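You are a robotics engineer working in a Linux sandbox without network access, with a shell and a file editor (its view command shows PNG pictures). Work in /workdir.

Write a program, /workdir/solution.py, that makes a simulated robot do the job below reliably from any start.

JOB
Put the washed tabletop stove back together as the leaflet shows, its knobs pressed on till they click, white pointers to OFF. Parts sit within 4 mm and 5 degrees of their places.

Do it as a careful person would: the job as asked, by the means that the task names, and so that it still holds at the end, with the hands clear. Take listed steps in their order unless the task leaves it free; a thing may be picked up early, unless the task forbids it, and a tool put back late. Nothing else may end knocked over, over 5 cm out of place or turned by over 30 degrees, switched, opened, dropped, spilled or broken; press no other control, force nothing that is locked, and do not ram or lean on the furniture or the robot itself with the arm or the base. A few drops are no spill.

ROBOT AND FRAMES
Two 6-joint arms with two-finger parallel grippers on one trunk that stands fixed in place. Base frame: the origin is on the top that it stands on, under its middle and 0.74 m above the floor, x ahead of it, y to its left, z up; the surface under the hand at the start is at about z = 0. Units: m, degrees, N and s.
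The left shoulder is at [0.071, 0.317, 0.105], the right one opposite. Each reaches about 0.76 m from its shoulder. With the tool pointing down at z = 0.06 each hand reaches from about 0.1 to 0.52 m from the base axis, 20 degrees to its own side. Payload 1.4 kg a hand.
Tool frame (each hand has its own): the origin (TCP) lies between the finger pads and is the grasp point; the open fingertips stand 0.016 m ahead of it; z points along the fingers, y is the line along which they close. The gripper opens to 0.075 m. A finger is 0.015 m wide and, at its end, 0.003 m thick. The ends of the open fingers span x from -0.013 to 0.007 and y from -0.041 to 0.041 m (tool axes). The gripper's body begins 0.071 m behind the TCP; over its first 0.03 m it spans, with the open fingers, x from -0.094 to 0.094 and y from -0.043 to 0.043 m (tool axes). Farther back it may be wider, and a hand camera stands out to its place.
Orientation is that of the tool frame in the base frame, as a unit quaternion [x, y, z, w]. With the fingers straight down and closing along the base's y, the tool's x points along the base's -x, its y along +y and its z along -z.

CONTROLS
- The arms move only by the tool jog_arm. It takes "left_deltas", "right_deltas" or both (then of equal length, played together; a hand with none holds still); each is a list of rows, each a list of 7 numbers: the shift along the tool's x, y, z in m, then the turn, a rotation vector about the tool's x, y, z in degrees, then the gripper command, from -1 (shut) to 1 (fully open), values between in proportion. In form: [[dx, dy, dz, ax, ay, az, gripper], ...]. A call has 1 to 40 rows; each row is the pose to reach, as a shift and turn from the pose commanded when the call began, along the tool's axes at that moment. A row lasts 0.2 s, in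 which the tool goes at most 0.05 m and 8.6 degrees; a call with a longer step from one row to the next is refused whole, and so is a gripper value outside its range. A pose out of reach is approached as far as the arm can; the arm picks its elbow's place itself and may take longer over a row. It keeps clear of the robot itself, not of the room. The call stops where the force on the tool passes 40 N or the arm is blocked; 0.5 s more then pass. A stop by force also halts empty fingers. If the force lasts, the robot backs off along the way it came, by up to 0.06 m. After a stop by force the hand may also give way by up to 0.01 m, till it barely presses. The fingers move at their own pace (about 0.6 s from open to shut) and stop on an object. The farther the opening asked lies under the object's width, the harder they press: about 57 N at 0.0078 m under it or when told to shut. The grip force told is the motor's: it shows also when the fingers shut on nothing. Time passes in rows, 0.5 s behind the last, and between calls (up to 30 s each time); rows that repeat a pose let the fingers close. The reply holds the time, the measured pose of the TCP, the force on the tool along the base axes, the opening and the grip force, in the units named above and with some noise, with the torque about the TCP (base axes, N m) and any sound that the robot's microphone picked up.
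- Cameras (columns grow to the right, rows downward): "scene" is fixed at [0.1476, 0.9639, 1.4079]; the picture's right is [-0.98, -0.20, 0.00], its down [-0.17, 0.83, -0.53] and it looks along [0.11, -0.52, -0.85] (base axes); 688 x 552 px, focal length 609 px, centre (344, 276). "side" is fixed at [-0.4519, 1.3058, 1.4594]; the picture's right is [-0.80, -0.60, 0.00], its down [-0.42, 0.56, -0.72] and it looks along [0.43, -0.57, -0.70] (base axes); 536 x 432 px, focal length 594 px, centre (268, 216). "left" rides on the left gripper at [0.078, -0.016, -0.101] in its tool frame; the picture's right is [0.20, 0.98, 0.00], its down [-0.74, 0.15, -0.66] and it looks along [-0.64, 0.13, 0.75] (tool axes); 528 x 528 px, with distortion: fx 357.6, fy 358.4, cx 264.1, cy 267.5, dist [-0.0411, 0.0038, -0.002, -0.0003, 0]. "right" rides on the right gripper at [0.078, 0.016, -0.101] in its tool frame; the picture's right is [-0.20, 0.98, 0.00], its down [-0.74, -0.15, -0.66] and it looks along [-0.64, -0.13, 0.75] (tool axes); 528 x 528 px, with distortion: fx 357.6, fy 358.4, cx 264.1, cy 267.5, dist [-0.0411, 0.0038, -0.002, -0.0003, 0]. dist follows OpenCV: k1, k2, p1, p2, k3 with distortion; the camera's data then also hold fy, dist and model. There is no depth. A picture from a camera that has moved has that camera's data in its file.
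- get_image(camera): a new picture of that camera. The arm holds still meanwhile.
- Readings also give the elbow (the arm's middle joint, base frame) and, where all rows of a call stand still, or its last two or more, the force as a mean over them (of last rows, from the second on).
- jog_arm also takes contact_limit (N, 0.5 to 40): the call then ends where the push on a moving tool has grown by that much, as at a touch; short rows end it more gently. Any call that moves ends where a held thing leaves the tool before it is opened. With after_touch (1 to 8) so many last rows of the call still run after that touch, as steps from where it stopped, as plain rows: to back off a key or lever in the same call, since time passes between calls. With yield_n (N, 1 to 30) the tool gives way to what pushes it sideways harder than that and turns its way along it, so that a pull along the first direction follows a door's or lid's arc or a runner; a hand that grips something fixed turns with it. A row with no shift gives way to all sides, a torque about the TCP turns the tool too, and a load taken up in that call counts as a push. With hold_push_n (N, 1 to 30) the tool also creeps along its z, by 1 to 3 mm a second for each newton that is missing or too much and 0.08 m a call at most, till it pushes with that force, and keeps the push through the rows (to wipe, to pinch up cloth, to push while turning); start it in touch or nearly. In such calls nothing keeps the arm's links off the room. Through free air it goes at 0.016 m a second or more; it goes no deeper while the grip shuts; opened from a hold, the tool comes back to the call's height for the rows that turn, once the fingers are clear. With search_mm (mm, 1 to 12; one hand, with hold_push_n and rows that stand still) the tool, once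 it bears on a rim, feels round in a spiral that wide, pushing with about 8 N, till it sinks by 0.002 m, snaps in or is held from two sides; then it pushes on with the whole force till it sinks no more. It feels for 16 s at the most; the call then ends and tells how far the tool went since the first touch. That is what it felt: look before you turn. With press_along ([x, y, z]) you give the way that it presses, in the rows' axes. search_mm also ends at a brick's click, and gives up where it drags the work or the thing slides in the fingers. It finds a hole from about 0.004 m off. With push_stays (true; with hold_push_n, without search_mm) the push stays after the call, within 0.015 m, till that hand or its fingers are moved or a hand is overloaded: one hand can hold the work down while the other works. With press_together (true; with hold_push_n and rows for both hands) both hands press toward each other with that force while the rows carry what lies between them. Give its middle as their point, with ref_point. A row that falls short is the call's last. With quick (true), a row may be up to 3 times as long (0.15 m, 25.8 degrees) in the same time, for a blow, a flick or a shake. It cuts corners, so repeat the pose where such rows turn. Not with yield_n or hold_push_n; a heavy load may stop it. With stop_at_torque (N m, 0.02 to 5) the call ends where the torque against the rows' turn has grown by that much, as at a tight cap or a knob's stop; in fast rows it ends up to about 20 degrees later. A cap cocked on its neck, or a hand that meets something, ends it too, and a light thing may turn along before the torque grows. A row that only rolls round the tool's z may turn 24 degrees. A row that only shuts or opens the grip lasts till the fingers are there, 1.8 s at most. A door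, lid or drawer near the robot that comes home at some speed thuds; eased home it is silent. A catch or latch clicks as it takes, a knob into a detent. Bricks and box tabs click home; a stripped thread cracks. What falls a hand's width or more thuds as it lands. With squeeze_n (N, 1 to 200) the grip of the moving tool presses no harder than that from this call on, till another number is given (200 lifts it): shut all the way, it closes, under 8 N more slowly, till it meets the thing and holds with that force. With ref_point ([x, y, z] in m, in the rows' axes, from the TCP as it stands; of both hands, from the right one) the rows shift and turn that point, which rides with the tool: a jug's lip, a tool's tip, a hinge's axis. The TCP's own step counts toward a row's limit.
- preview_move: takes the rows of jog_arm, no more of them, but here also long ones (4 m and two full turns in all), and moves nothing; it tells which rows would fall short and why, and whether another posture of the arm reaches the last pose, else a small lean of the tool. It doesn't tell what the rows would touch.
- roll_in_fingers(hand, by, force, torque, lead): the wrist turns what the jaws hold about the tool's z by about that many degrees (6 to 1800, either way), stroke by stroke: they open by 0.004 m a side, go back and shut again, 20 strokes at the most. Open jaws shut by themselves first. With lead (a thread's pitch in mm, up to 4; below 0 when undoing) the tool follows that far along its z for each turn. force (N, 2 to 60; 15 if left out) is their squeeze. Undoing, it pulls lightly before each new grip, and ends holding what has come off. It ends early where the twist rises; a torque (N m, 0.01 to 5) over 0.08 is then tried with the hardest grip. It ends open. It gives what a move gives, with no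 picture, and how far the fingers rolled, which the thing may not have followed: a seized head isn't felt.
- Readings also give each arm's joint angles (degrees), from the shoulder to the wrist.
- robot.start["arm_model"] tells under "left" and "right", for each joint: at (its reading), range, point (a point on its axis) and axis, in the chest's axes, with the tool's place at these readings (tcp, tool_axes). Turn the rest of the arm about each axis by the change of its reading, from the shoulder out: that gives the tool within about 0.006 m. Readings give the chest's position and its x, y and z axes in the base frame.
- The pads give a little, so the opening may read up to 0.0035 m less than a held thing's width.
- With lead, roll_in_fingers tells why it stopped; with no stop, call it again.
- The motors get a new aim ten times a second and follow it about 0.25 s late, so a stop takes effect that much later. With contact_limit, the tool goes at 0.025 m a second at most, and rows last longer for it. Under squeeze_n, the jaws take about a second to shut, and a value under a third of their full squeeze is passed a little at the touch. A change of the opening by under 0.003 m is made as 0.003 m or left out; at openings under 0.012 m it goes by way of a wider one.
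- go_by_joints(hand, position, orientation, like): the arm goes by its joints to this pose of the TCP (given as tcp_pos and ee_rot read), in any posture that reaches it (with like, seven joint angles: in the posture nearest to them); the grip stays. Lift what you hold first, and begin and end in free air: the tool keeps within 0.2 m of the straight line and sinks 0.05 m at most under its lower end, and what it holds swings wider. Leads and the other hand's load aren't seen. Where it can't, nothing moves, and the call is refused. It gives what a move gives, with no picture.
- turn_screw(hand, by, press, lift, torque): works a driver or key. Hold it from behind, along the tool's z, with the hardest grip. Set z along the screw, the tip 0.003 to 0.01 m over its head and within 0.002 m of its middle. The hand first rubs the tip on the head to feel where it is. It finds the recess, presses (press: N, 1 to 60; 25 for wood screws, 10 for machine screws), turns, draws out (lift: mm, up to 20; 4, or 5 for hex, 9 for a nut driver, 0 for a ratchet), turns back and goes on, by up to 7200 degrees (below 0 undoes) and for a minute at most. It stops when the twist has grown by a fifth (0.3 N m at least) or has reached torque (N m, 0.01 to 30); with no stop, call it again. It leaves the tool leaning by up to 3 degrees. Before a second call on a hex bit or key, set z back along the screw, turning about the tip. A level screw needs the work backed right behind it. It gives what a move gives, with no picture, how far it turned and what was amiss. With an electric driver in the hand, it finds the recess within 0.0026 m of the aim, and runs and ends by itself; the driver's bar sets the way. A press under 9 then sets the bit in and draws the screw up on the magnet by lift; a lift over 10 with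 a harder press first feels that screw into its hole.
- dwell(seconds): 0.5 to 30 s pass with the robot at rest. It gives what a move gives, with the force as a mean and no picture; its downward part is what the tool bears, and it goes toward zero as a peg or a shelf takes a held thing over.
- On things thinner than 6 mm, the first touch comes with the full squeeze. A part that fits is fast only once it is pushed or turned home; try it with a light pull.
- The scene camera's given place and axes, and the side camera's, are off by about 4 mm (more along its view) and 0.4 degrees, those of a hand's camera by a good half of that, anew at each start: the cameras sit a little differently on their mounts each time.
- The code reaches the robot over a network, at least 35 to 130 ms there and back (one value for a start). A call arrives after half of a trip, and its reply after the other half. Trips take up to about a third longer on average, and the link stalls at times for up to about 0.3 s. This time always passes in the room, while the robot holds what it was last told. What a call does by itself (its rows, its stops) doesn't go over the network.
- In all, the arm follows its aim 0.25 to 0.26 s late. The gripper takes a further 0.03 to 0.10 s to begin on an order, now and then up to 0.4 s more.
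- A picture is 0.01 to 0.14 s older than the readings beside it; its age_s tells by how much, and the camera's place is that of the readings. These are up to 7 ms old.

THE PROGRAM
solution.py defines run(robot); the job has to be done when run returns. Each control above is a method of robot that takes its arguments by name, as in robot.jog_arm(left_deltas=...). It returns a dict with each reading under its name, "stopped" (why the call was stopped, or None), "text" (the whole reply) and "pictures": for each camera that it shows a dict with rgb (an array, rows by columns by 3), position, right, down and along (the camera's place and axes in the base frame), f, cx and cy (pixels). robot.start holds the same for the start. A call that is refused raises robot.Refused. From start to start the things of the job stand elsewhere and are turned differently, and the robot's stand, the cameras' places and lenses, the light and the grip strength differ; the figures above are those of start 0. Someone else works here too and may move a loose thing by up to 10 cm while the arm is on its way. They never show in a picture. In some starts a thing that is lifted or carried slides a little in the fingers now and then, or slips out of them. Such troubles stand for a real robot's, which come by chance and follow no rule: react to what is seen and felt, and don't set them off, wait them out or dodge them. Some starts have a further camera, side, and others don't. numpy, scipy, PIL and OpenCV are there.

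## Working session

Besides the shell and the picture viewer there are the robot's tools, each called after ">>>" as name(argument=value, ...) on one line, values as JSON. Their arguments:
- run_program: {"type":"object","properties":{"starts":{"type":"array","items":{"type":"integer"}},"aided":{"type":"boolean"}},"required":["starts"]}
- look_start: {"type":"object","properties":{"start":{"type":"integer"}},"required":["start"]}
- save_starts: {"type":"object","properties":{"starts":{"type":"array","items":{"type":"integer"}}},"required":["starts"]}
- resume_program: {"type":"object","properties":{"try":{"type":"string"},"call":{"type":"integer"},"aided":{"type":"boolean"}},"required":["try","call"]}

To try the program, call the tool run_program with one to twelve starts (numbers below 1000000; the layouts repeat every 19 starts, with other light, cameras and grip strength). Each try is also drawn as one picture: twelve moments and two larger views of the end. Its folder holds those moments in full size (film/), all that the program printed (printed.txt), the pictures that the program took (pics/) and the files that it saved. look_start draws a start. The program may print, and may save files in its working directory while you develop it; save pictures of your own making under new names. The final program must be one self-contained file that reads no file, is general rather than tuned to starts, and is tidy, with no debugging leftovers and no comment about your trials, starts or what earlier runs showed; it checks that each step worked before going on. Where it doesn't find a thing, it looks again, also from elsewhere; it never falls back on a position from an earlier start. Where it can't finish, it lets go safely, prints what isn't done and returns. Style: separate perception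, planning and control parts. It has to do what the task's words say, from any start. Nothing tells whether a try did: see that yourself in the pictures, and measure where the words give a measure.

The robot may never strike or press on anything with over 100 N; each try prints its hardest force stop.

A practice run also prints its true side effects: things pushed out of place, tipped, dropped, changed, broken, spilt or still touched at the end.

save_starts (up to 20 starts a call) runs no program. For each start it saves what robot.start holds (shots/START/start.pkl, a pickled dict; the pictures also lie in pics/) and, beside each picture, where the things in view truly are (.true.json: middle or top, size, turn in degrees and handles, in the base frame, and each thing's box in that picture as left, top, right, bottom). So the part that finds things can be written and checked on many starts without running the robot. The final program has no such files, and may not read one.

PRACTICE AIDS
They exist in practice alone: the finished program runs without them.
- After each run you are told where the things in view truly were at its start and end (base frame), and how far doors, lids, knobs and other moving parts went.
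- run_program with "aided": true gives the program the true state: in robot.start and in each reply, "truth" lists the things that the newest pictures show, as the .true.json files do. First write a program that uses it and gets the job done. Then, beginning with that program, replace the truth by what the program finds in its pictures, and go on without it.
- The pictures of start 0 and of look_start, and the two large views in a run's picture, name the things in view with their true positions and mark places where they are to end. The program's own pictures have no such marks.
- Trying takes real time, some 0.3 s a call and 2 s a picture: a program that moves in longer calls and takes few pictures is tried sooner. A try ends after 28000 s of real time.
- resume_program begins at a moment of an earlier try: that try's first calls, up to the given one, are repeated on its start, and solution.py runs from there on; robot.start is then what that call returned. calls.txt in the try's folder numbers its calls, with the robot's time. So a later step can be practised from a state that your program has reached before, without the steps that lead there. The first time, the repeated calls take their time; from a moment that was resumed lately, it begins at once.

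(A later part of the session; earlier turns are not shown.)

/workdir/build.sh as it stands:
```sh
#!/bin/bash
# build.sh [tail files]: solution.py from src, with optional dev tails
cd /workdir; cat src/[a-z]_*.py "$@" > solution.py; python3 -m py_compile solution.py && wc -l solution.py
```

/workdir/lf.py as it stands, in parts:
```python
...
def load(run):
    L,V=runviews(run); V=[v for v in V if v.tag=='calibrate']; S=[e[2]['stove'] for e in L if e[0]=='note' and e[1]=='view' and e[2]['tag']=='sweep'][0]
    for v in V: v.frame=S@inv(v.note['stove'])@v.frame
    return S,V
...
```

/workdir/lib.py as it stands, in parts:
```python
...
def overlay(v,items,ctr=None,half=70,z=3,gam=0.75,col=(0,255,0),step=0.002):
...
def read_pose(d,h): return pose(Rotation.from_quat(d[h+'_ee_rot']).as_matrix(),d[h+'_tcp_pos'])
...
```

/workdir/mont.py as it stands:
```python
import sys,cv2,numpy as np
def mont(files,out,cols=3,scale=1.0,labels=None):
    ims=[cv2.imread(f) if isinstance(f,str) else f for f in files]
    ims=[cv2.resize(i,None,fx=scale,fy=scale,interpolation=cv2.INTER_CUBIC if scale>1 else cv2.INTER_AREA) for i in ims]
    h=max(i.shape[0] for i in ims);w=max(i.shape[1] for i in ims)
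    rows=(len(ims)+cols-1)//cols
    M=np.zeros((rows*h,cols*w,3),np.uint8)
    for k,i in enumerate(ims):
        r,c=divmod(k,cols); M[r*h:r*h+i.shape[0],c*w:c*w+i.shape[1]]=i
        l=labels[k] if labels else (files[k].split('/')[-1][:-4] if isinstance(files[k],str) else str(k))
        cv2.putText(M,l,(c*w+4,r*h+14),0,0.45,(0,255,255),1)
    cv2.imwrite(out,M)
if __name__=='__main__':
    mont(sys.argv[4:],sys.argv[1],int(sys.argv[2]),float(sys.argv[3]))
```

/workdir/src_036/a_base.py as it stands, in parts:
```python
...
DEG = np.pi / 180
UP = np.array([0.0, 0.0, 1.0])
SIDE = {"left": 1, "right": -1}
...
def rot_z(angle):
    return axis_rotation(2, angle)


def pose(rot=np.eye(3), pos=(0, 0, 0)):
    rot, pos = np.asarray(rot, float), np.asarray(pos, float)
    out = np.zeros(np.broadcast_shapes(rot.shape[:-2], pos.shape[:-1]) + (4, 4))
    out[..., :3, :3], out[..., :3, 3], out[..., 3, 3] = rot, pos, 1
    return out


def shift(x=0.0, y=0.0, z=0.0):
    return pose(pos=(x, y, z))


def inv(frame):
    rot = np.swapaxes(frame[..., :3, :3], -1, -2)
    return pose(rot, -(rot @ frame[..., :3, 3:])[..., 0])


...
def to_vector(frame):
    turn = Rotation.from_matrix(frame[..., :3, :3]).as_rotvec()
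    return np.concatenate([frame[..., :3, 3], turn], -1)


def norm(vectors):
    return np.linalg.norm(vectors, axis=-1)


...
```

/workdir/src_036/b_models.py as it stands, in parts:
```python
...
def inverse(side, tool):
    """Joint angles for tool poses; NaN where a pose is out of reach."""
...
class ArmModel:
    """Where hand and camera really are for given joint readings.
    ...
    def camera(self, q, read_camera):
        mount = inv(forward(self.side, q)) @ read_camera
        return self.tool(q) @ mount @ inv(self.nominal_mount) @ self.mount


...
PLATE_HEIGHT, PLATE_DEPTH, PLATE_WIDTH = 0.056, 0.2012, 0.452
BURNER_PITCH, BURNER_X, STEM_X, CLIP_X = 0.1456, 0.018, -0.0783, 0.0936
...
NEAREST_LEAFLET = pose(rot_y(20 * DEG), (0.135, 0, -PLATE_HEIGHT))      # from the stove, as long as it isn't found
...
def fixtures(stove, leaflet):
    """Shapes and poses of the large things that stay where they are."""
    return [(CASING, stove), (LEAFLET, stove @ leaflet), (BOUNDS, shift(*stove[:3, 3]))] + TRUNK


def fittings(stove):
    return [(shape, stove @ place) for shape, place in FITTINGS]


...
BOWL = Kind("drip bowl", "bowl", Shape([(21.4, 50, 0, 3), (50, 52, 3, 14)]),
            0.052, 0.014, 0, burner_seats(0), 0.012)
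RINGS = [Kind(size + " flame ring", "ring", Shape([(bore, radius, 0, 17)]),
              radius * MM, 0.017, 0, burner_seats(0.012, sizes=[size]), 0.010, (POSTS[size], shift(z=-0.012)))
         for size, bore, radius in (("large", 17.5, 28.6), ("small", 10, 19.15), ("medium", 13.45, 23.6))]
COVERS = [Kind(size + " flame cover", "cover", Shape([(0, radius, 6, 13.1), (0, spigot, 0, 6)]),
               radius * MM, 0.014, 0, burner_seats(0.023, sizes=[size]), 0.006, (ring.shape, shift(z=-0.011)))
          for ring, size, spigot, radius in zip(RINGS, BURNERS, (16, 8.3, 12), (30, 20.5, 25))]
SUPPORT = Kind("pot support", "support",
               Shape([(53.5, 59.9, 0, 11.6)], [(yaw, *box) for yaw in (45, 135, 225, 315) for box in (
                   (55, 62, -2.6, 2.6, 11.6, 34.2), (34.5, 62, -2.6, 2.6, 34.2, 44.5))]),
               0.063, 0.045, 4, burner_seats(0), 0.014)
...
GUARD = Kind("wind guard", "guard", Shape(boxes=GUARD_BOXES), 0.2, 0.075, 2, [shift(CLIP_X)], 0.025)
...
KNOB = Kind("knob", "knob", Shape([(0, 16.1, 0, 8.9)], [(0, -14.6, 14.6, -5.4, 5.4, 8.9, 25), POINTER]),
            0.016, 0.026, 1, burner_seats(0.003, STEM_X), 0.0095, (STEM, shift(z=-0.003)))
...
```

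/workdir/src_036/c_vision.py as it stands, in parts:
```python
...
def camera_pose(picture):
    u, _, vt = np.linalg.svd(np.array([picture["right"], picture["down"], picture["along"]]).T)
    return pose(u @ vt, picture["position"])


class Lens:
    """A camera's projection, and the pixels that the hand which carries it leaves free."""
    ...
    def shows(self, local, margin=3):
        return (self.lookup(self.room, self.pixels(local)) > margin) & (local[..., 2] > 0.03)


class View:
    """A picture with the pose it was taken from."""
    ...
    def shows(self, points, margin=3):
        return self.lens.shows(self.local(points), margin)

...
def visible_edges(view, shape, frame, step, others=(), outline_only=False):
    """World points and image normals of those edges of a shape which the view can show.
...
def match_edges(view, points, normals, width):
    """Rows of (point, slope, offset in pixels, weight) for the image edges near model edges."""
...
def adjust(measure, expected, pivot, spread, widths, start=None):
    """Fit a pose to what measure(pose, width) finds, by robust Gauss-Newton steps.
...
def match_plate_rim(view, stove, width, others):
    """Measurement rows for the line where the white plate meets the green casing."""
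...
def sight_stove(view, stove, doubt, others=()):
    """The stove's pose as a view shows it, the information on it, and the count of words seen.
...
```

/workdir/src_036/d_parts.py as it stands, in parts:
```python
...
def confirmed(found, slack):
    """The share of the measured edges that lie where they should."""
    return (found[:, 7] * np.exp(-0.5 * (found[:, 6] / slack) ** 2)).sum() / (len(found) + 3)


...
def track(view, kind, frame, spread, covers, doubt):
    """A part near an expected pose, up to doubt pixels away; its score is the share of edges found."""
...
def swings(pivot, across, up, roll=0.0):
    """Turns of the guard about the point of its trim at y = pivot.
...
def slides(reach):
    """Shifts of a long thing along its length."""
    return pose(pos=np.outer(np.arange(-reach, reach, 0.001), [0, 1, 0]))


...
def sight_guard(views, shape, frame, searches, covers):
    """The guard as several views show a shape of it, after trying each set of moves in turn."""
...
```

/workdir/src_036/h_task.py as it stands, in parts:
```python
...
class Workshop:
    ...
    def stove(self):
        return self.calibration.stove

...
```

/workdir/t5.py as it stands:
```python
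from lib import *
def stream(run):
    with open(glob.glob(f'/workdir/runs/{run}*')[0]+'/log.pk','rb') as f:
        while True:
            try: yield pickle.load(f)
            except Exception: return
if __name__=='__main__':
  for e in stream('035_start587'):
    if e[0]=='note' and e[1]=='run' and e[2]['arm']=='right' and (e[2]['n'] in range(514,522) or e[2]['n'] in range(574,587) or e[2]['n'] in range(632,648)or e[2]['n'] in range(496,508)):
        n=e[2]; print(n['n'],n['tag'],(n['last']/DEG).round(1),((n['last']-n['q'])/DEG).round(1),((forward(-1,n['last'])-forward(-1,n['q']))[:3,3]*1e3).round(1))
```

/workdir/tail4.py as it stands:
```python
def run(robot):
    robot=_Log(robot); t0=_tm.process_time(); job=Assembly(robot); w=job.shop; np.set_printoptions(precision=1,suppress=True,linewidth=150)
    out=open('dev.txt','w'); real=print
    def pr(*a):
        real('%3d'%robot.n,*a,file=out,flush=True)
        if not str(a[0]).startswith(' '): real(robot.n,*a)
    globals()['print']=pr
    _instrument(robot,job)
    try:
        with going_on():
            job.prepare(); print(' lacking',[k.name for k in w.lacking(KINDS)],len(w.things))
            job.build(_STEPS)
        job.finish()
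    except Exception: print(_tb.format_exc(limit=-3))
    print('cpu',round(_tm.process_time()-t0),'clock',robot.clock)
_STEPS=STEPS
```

View /workdir/runs/037_start622/film.png

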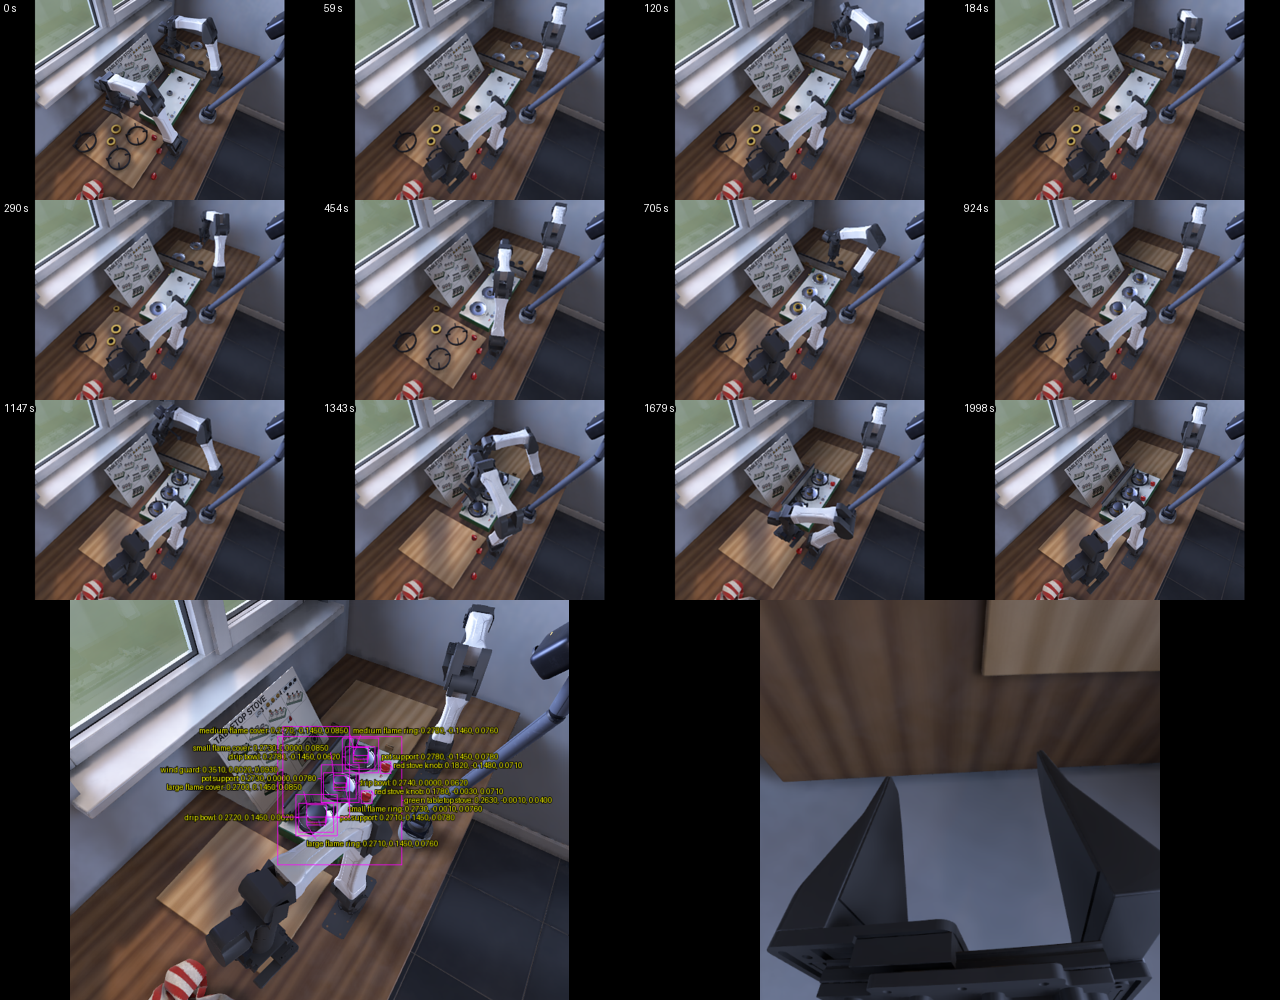

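```bash
cd /workdir; export OMP_NUM_THREADS=1; cat > chk.py <<'E'
from lib import *
# start: stove x, y, yaw (truth), index (+1 left, 0 middle, -1 right) of the knob that the truth list leaves out
S=eval(sys.argv[2]); ims=[]; labels=[]
for st,(x,y,yaw,k) in S.items():
    d=glob.glob(f'runs/{sys.argv[1]}_start{st}')[0]; stove=pose(rot_z((yaw+90)*DEG),[x,y,PLATE_HEIGHT])@shift(-0.007)
    seat=stove@shift(STEM_X,k*BURNER_PITCH,0.003); best=None
    for f in sorted(glob.glob(d+'/pics/*_left.json')+glob.glob(d+'/pics/*_right.json'))[::-1][:14]:
        j=json.load(open(f)); j['rgb']=cv2.imread(f[:-4]+'png')[...,::-1]
        if 'f' not in j: j['f']=j['fx']
        v=View(j,Lens(j),camera_pose(j))
        if not v.shows(seat[:3,3],60) or norm(v.eye-seat[:3,3])>0.3: continue
        seen,_,words=sight_stove(v,stove,0.02,[(KNOB.shape,stove@s) for s in KNOB.seats])
        v.frame=stove@inv(inv(v.frame)@seen)
        t=track(v,KNOB,seat,[0.003]*3+[0.1]*3,[],8)
        if t.score>0.55: best=(v,t,f,words); break
    if best is None: print(st,'no view'); continue
    v,t,f,words=best; off=(to_vector(inv(seat)@t.frame)*([1e3]*3+[1/DEG]*3)).round(1); print(st,f[-13:],words,round(t.score,2),off)
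    ims.append(overlay(v,[],ctr=seat[:3,3]+UP*0.01,half=95,z=1.7)); labels.append(str(st))
mont(ims,'v/a.png',4,1.0,labels)
E
python3 chk.py 037 "{618:(.313,.097,-89,-1),619:(.323,.098,-88,-1),620:(.259,.042,-92,1),621:(.336,.139,-91,1),622:(.263,-.001,-89,1),623:(.313,.063,-91,1),624:(.335,.045,-91,-1),625:(.263,.051,-87,0),627:(.32,.1,-90,1),628:(.31,.001,-87,-1),630:(.33,-.195,-86,1),626:(.327,0,-88,-1)}"
```

```text
618 71_right.json 0 0.83 [-0.3 -0.1  1.4  1.5 -1.1 -1.4]
619 719_left.json 0 0.59 [ 0.8 -2.2 -0.3 -2.6 -3.6 -0.6]
620 773_left.json 0 0.86 [ 0.8 -0.4 -1.6 -0.4 -1.9 -0.1]
621 764_left.json 0 0.84 [ 0.5 -0.1 -0.3 -1.1 -1.1 -1.5]
622 896_left.json 0 0.8 [-0.1 -0.4  0.8 -1.6 -2.9 -1.4]
623 872_left.json 0 0.87 [ 0.3  0.  -0.1  0.5 -1.  -0.5]
624 28_right.json 4 0.83 [ 0.5  0.5 -1.  -0.2 -2.3  1.2]
625 702_left.json 0 0.81 [ 0.7 -2.2 -0.8 -1.6 -2.7  0.4]
627 787_left.json 0 0.84 [ 0.4 -0.2  0.1 -1.3 -1.6 -1.3]
628 76_right.json 0 0.85 [ 0.3  0.  -0.4  0.1 -1.2  1.2]
630 845_left.json 3 0.86 [ 0.1 -0.1  0.7 -0.6 -0.6 -0.4]
626 87_right.json 0 0.82 [ 0.4 -0.  -0.4 -0.1 -0.8  0.8]
```

View /workdir/v/a.png

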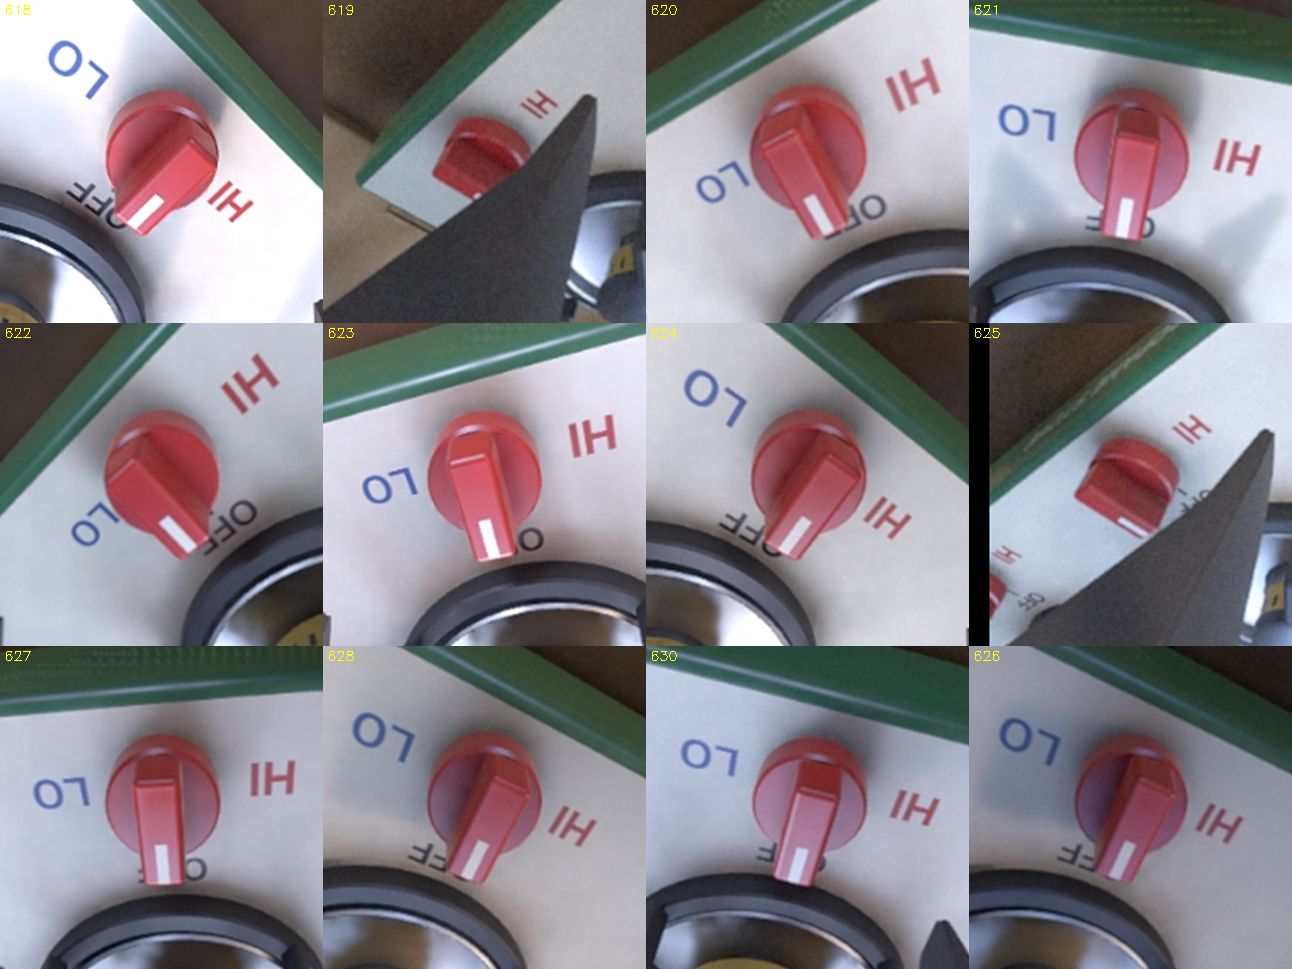

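```bash
cd /workdir; export OMP_NUM_THREADS=1; cat > t9.py <<'E'
import glob,json,re
from mont import mont
fs=sorted(glob.glob('runs/037_start622/pics/*.png'))
names=[f.split('/')[-1][:-4] for f in fs]
tri=[k for k in range(2,len(fs)) if 'right' in names[k] and 'left' in names[k-1] and int(names[k][:3])==int(names[k-1][:3])+1 and int(names[k][:3])>100]
print([names[k] for k in tri])
sel=[fs[k+j] for k in tri[:7] for j in (-2,-1,0)]
f619=sorted(glob.glob('runs/037_start619/pics/*_right.png'))[-3:]
mont(sel+f619,'v/a.png',6,0.5)
E
python3 t9.py
```

```text
['554_right', '563_right', '571_right', '579_right', '588_right', '612_right', '638_right', '646_right', '669_right', '692_right']
```

View /workdir/v/a.png

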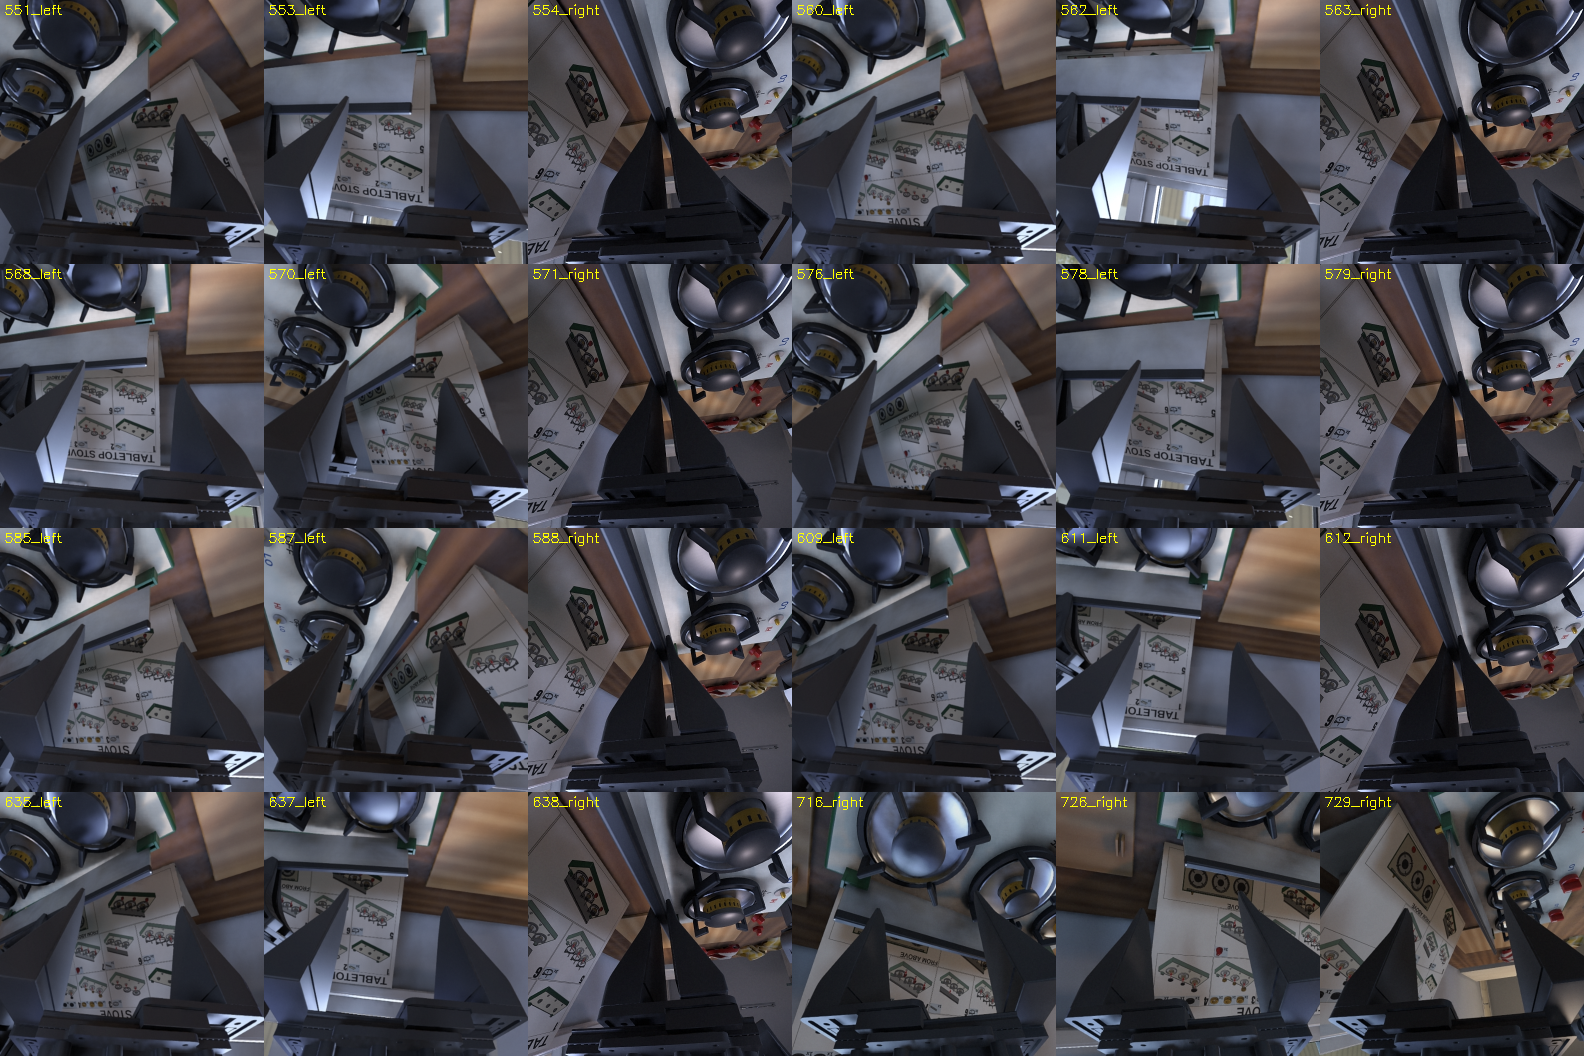

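```bash
cd /workdir; export OMP_NUM_THREADS=1; cat > t10.py <<'E'
from lib import *
d='runs/037_start622/pics/'; stove=pose(rot_z(1.3*DEG),[.263,-.001,PLATE_HEIGHT])@shift(-0.007)
parts=[(k.shape,stove@s) for k in [BOWL]+RINGS+COVERS+[SUPPORT] for s in k.seats]
s0=pickle.load(open('shots/0/start.pkl','rb')); mounts={h:inv(read_pose(s0,h))@camera_pose(s0['pictures'][h]) for h in SIDE}
def view(n):
    j=json.load(open(d+n+'.json')); j['rgb']=cv2.imread(d+n+'.png')[...,::-1]; h=n.split('_')[1]
    if 'f' not in j: j['f']=j['fx']
    tool=camera_pose(j)@inv(mounts[h]); m=ArmModel(SIDE[h],mounts[h]); q=inverse(SIDE[h],tool)
    v=View(j,Lens(j,mounts[h],0.075 if h=='left' else 0.007),m.camera(q,camera_pose(j)))
    bodies=fittings(stove)+parts
    # fix the pose on everything that is known
    def measure(fr,w):
        c=fr@inv(stove); return np.vstack([match_edges(v,*visible_edges(v,sh,c@p,0.003,[(a,c@b) for a,b in bodies if b is not p]),w) for sh,p in bodies if v.shows((c@p)[:3,3],0)]+[match_plate_rim(v,fr,w,[(a,c@b) for a,b in parts])])
    best=None
    for dx in (-.008,0,.008):
      for dy in (-.008,0,.008):
        fr,_=adjust(measure,stove,v.frame,[0.006]*3+[0.03]*3,(6,4,2.5,1.5,1),shift(dx,dy)@stove); sc=confirmed(measure(fr,1.1),1.1)
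        if best is None or sc>best[0]: best=sc,fr
    v.frame=stove@inv(inv(v.frame)@best[1]); print(n,round(best[0],2),end='; '); return v
seat=stove@GUARD.seats[0]; covers=fixtures(stove,NEAREST_LEAFLET)+fittings(stove)+parts; ims=[]
for tri in (('551_left','553_left','554_right'),('576_left','578_left','579_right'),('585_left','587_left','588_right')):
    V=[view(n) for n in tri]; print(); fr=shift(z=0.049)@seat
    for r1,r2 in ((0,0),(0.003,0.006)):
        s=sight_guard(V,GUARD.shape,fr,[swings(0,0.009,0.036,r1),slides(0.03),swings(0.2,0.004,0.012),swings(0,0.004,0.006,r2),slides(0.01)],covers)
        print('   %.2f'%s.score,(to_vector(inv(fr)@s.frame)*([1e3]*3+[1/DEG]*3)).round(1),[round(confirmed(match_edges(v,*visible_edges(v,GUARD.shape,s.frame,0.003,covers),1.1),1.1),2) for v in V])
    ims+=[overlay(v,[(GUARD.shape,s.frame)]+[(a,b,(0,0,255)) for a,b in fittings(stove)[-2:]+parts[-3:]],z=0.9,step=0.004) for v in V]
mont(ims,'v/a.png',3)
E
time python3 t10.py; grep -n "^def confirmed" -A8 src/d_parts.py
```

```text
551_left 0.3; 553_left 0.32; 554_right 0.39; 
   0.27 [-2.7 11.  -0.3 -7.1 -0.1  1.3] [np.float64(0.27), np.float64(0.26), np.float64(0.44)]
   0.26 [-0.6 10.2 -2.7 -7.6  0.9  1.7] [np.float64(0.26), np.float64(0.24), np.float64(0.36)]
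576_left 0.3; 578_left 0.31; 579_right 0.37; 
   0.29 [-1.8 11.5 -0.5 -6.3  0.6  1.5] [np.float64(0.28), np.float64(0.28), np.float64(0.46)]
   0.29 [-1.6 11.4 -0.5 -6.3  0.5  1.5] [np.float64(0.27), np.float64(0.28), np.float64(0.44)]
585_left 0.25; 587_left 0.45; 588_right 0.38; 
   0.30 [ -0.6 -14.1  -4.7  -8.3   0.3  -0.7] [np.float64(0.25), np.float64(0.32), np.float64(0.34)]
   0.30 [ -0.6 -14.1  -4.7  -8.3   0.3  -0.7] [np.float64(0.25), np.float64(0.32), np.float64(0.34)]
121:def confirmed(found, slack):
122-    """The share of the measured edges that lie where they should."""
123-    return (found[:, 7] * np.exp(-0.5 * (found[:, 6] / slack) ** 2)).sum() / (len(found) + 3)
124-
125-
126-def agreement(match, view, kind, frame, covers=(), slack=0.9):
127-    return confirmed(match(view, kind, frame, slack, covers), slack)
128-
129-
real	0m15.416s
user	0m15.156s
sys	0m0.232s
```

View /workdir/v/a.png

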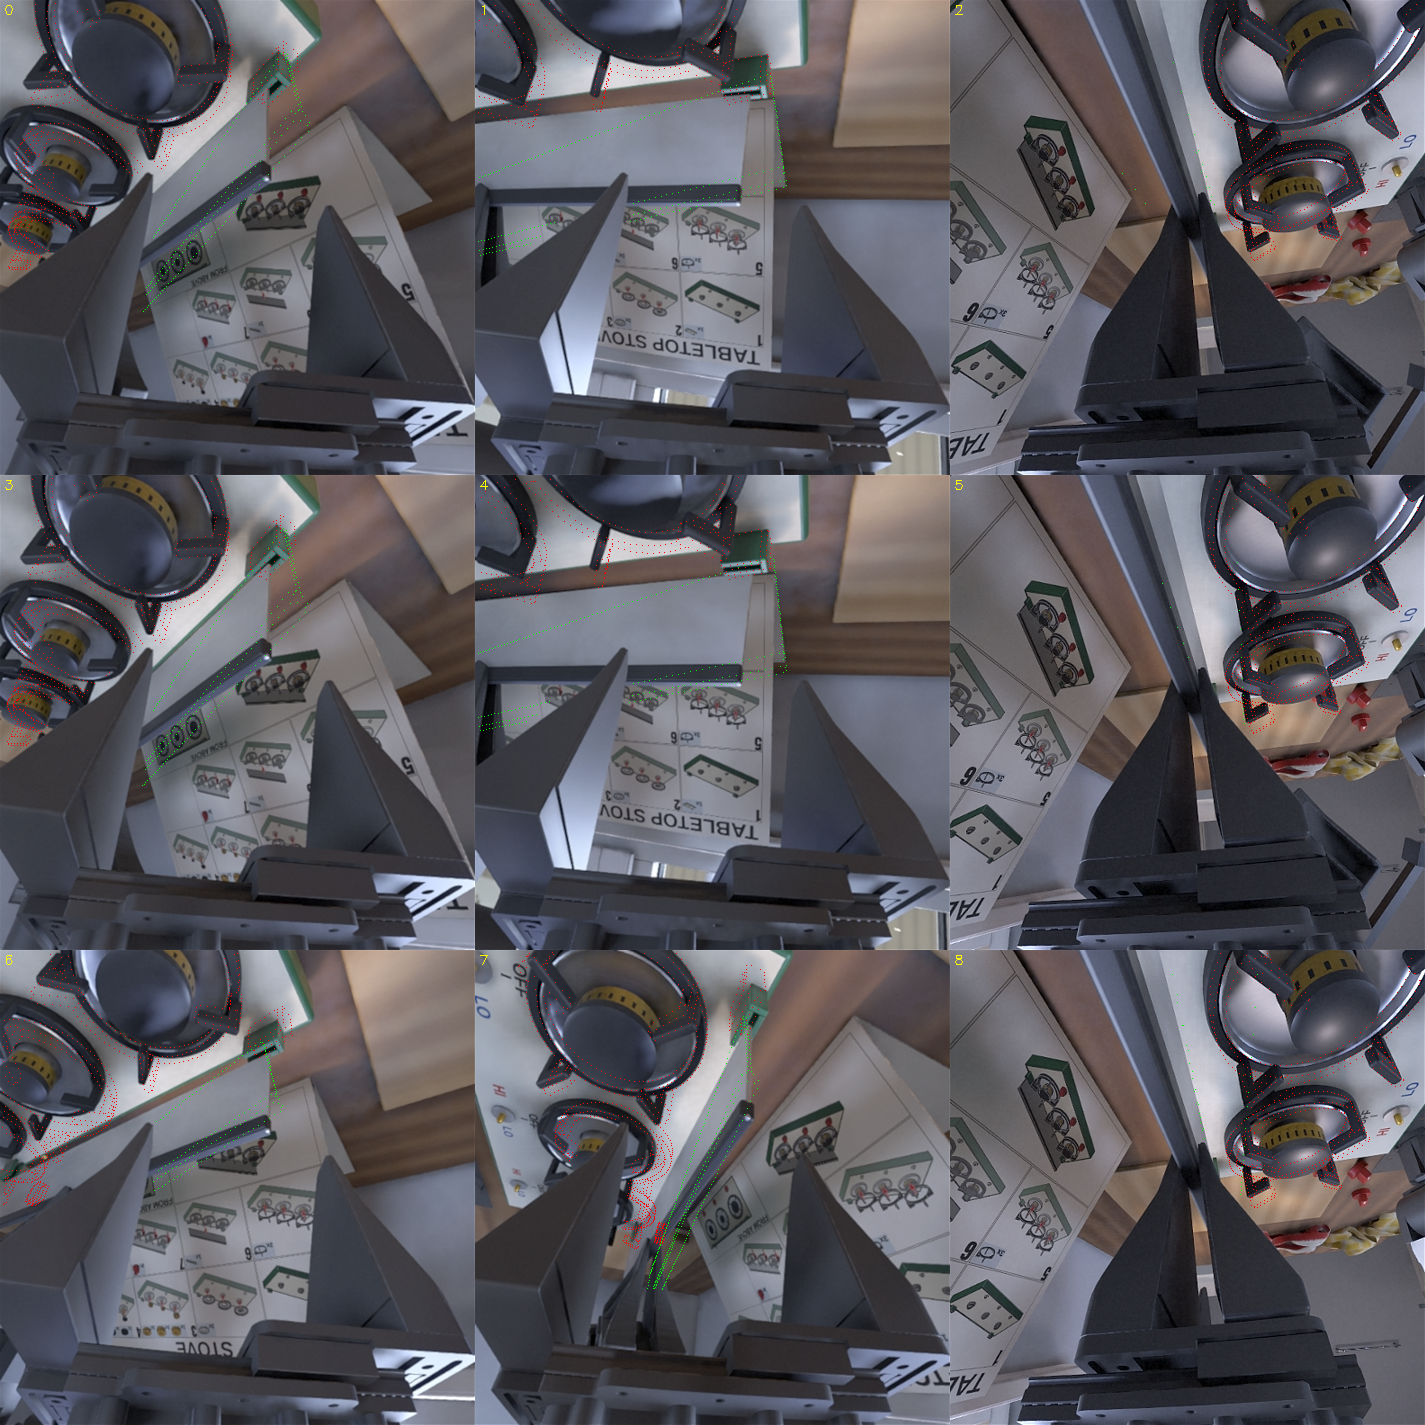

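```bash
cd /workdir; ./build.sh dev.py tail4.py
```

```text
3021 solution.py
```

>>> run_program(starts=[622])

```text
start 622: the program ran to its end; ended at 1646 s after 670 calls; force stops 0; side effects: none; picture: runs/038_start622/film.png
truly, at the start (base frame, m): green tabletop stove middle [0.263, -0.001, 0.04], turned -89.0 degrees; drip bowl middle [0.414, -0.386, 0.017], turned -89.0 degrees; large flame ring middle [0.415, 0.375, 0.019], turned -90.0 degrees; large flame cover middle [0.299, -0.373, 0.017], turned -89.0 degrees; pot support middle [0.29, 0.5, 0.033], turned -90.0 degrees; drip bowl middle [0.361, -0.601, 0.017], turned 70.0 degrees; small flame ring middle [0.508, 0.262, 0.019], turned 117.0 degrees; small flame cover middle [0.24, -0.424, 0.017], turned -89.0 degrees; pot support middle [0.29, 0.34, 0.033], turned -90.0 degrees; drip bowl middle [0.196, -0.557, 0.017], turned 174.0 degrees; medium flame ring middle [0.388, 0.45, 0.019], turned 96.0 degrees; medium flame cover middle [0.208, -0.354, 0.017], turned -89.0 degrees; pot support middle [0.51, 0.528, 0.032], turned -156.0 degrees; wind guard middle [0.343, -0.288, 0.048], turned 1.0 degrees; red stove knob middle [0.129, 0.351, 0.019], turned -165.0 degrees; red stove knob middle [0.086, 0.477, 0.013], turned -167.0 degrees
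truly, at the end (base frame, m): green tabletop stove middle [0.263, -0.001, 0.04], turned -89.0 degrees; drip bowl middle [0.274, 0.0, 0.062], turned -76.0 degrees; large flame ring middle [0.271, 0.144, 0.076], turned -137.0 degrees; large flame cover middle [0.271, 0.145, 0.085], turned -36.0 degrees; pot support middle [0.277, -0.145, 0.078], turned -179.0 degrees; drip bowl middle [0.277, -0.144, 0.062], turned 120.0 degrees; small flame ring middle [0.274, -0.001, 0.076], turned 10.0 degrees; small flame cover middle [0.273, -0.001, 0.085], turned 3.0 degrees; pot support middle [0.274, -0.001, 0.078], turned -179.0 degrees; drip bowl middle [0.271, 0.146, 0.062], turned -87.0 degrees; medium flame ring middle [0.277, -0.146, 0.076], turned 14.0 degrees; medium flame cover middle [0.278, -0.146, 0.085], turned 16.0 degrees; pot support middle [0.271, 0.144, 0.078], turned -179.0 degrees; wind guard middle [0.351, 0.002, 0.093], turned 91.0 degrees; red stove knob middle [0.182, -0.148, 0.071], turned -88.0 degrees; red stove knob middle [0.178, -0.003, 0.071], turned -88.0 degrees
380 Setback: a move is out of the left arm's reach
589 Setback: the fingers didn't get down to the knob
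590 REFUSED go_by_joints it found no way there; nothing moved
669 The stove is back together.
669 cpu 211 clock 1646.1
```

```bash
cd /workdir; cp final_037.py solution.py; awk '/ > wind guard/{f=1} / > knob/{f=0} f' runs/038_start622/dev.txt | grep -v brush | sed -E 's/ +/ /g' | cut -c1-120
```

```text
421 > wind guard 0 right final cost 3.1 lean 24 
425 reach [ 0.3 0.2 -0.6]
427 width 0.0072
434 both 0.69 [-0.3 4.1 1. 1.8 -0.1 0.2] [-2.1 -5.7 3.3 59.4 42.6]
459 both 0.67 [ 0.2 1.2 -0.2 0.7 -0. -0. ] [ 0.4 2.6 -2.9 12.2 36.5]
481 both 0.58 [-1.4 -0.5 -2.2 -0.9 0.9 0.1] [-1.2 0. 1.6 -2.2 -3.4]
494 guard 0.73 [-0.1 0.4 -0.4 0. 1. 0.1]
498 under 0.82 [-1.2 -0.1 -0.5 -0.3 0.6 -0. ]
```

```bash
cd /workdir; export OMP_NUM_THREADS=1; cat > t11.py <<'E'
from t5 import *
D=[]
for e in stream('038_start622'):
    if e[0]=='get_image': last=e[2]
    if e[0]=='note' and e[1]=='view':
        n=e[2]
        if n['n']<500: D.append((n['arm'],camera_pose(last['pictures'][n['arm']]),n))
stove=[n for _,_,n in D if n['n']==434][0]['stove']
parts=[(k.shape,stove@s) for k in [BOWL]+RINGS+COVERS+[SUPPORT] for s in k.seats]
d='runs/037_start622/pics/'
def view(name):
    j=json.load(open(d+name+'.json')); j['rgb']=cv2.imread(d+name+'.png')[...,::-1]; h=name.split('_')[1]
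    if 'f' not in j: j['f']=j['fx']
    rc=camera_pose(j); dist=lambda x:norm(to_vector(inv(x[1])@rc)*[1,1,1,.2,.2,.2])
    x=min([x for x in D if x[0]==h and x[2]['n']>420],key=dist); n=x[2]
    v=View(j,Lens(j,n['mount'],0.075 if h=='left' else 0.007),stove@inv(n['stove'])@rc@inv(x[1])@n['frame'])
    seen,_,w=sight_stove(v,stove,0.002,parts); v.frame=stove@inv(inv(v.frame)@seen); v.tool=v.frame@inv(n['mount']); print(name,round(dist(x),3),w,end='; '); return v
seat=stove@GUARD.seats[0]; covers=fixtures(stove,NEAREST_LEAFLET)+fittings(stove)+parts; ims=[]
for tri in (('551_left','553_left','554_right'),('560_left','562_left','563_right'),('576_left','578_left','579_right'),('585_left','587_left','588_right')):
    V=[view(n) for n in tri]; print(); fr=shift(z=0.049)@seat
    for r1,r2 in ((0.003,0.006),(0,0)):
        s=sight_guard(V,GUARD.shape,fr,[swings(0,0.009,0.036,r1),slides(0.03),swings(0.2,0.004,0.012),swings(0,0.004,0.006,r2),slides(0.01)],covers)
        print('   %.2f'%s.score,(to_vector(inv(fr)@s.frame)*([1e3]*3+[1/DEG]*3)).round(1),np.round([confirmed(match_edges(v,*visible_edges(v,GUARD.shape,s.frame,0.003,covers),1.1),1.1) for v in V],2))
    ims+=[overlay(v,[(GUARD.shape,s.frame)]+[(a,b,(0,0,255)) for a,b in fittings(stove)[-2:]+parts[-3:]],z=0.9,step=0.004)[:260] for v in V]
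mont(ims,'v/a.png',3)
E
time python3 t11.py
```

```text
551_left 0.006 0; 553_left 0.008 0; 554_right 0.002 2; 
   0.33 [-5.9 -7.2 -5.8 -4.7  3.3  0.2] [0.38 0.29 0.34]
   0.30 [ 1.4 -5.7 -6.9 -4.   0.8  2.2] [0.35 0.28 0.25]
560_left 0.008 0; 562_left 0.053 0; 563_right 0.004 2; 
   0.30 [ 2.2 -3.4 -5.9 -3.3 -0.1  1.6] [0.3  0.3  0.29]
   0.30 [ 2.2 -3.4 -5.9 -3.3 -0.1  1.6] [0.3  0.3  0.29]
576_left 0.006 0; 578_left 0.008 0; 579_right 0.004 2; 
   0.35 [-3.3 -4.3 -6.7 -3.2  2.8  1.2] [0.43 0.29 0.33]
   0.36 [-3.7 -4.8 -5.6 -3.5  1.3  0.4] [0.45 0.28 0.36]
585_left 0.008 0; 587_left 0.008 0; 588_right 0.005 2; 
   0.44 [-3.7 -6.8 -5.9 -4.6  2.5 -0.6] [0.36 0.45 0.57]
   0.42 [-3.8 -2.5 -5.8 -2.9  1.1  0.5] [0.39 0.44 0.41]
real	0m4.049s
user	0m3.686s
sys	0m0.296s
```

View /workdir/v/a.png

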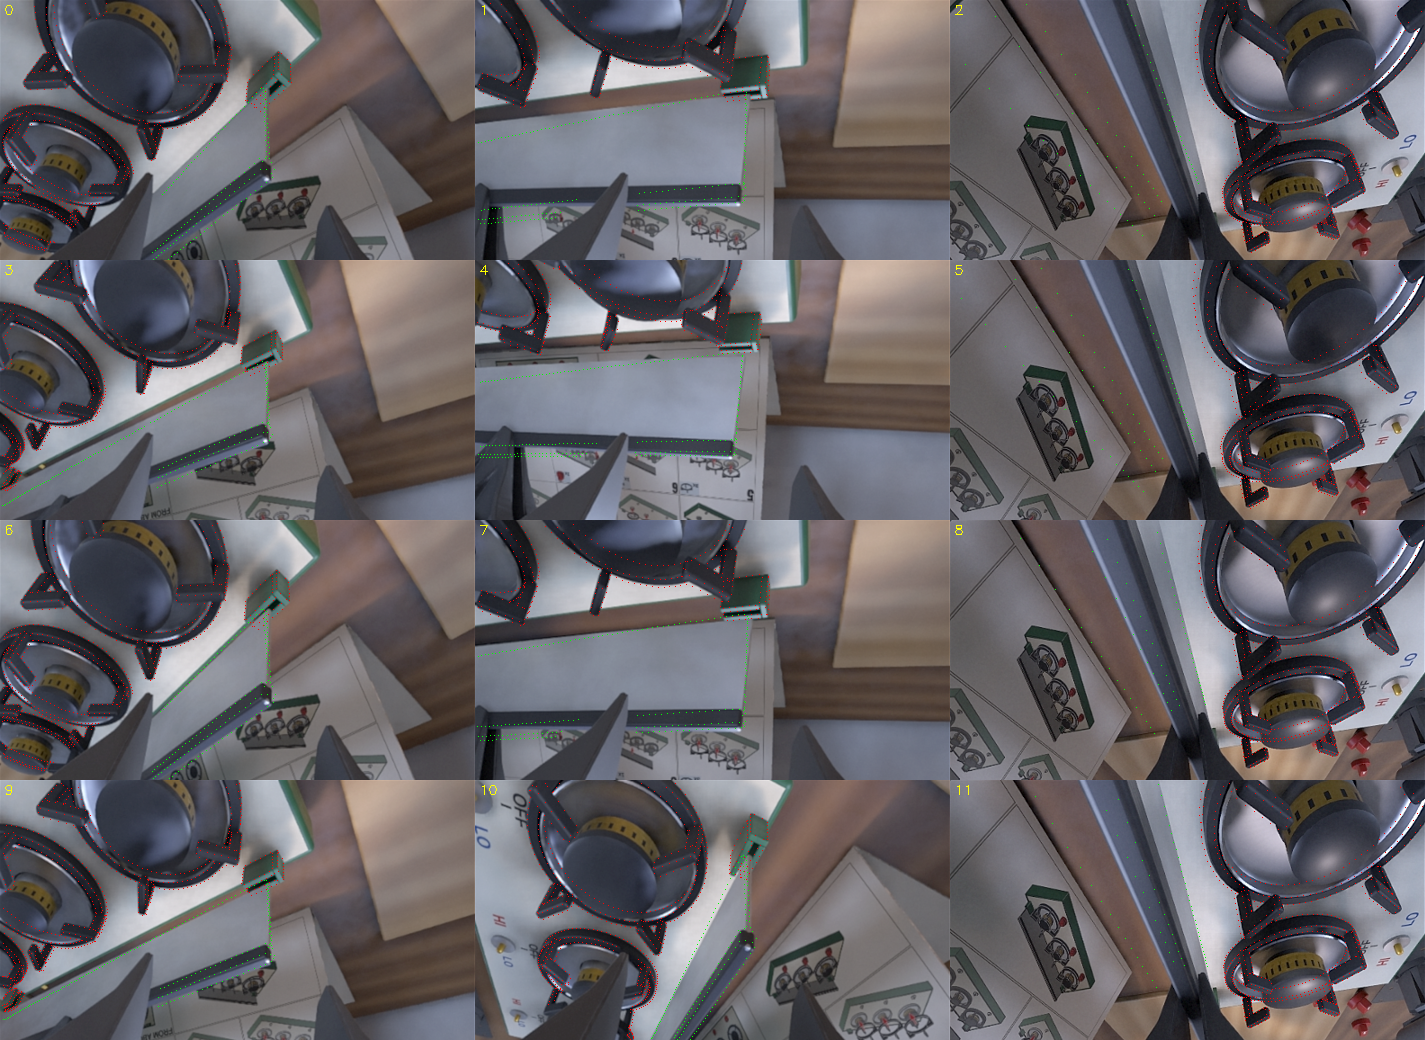

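```bash
cd /workdir && cmp solution.py final_037.py && echo same && python3 -m py_compile solution.py && wc -l solution.py && grep -n -E "open\(|np\.load|pickle|imread|imwrite|truth|\.save\(" solution.py | head
```

```text
same
2953 solution.py
```

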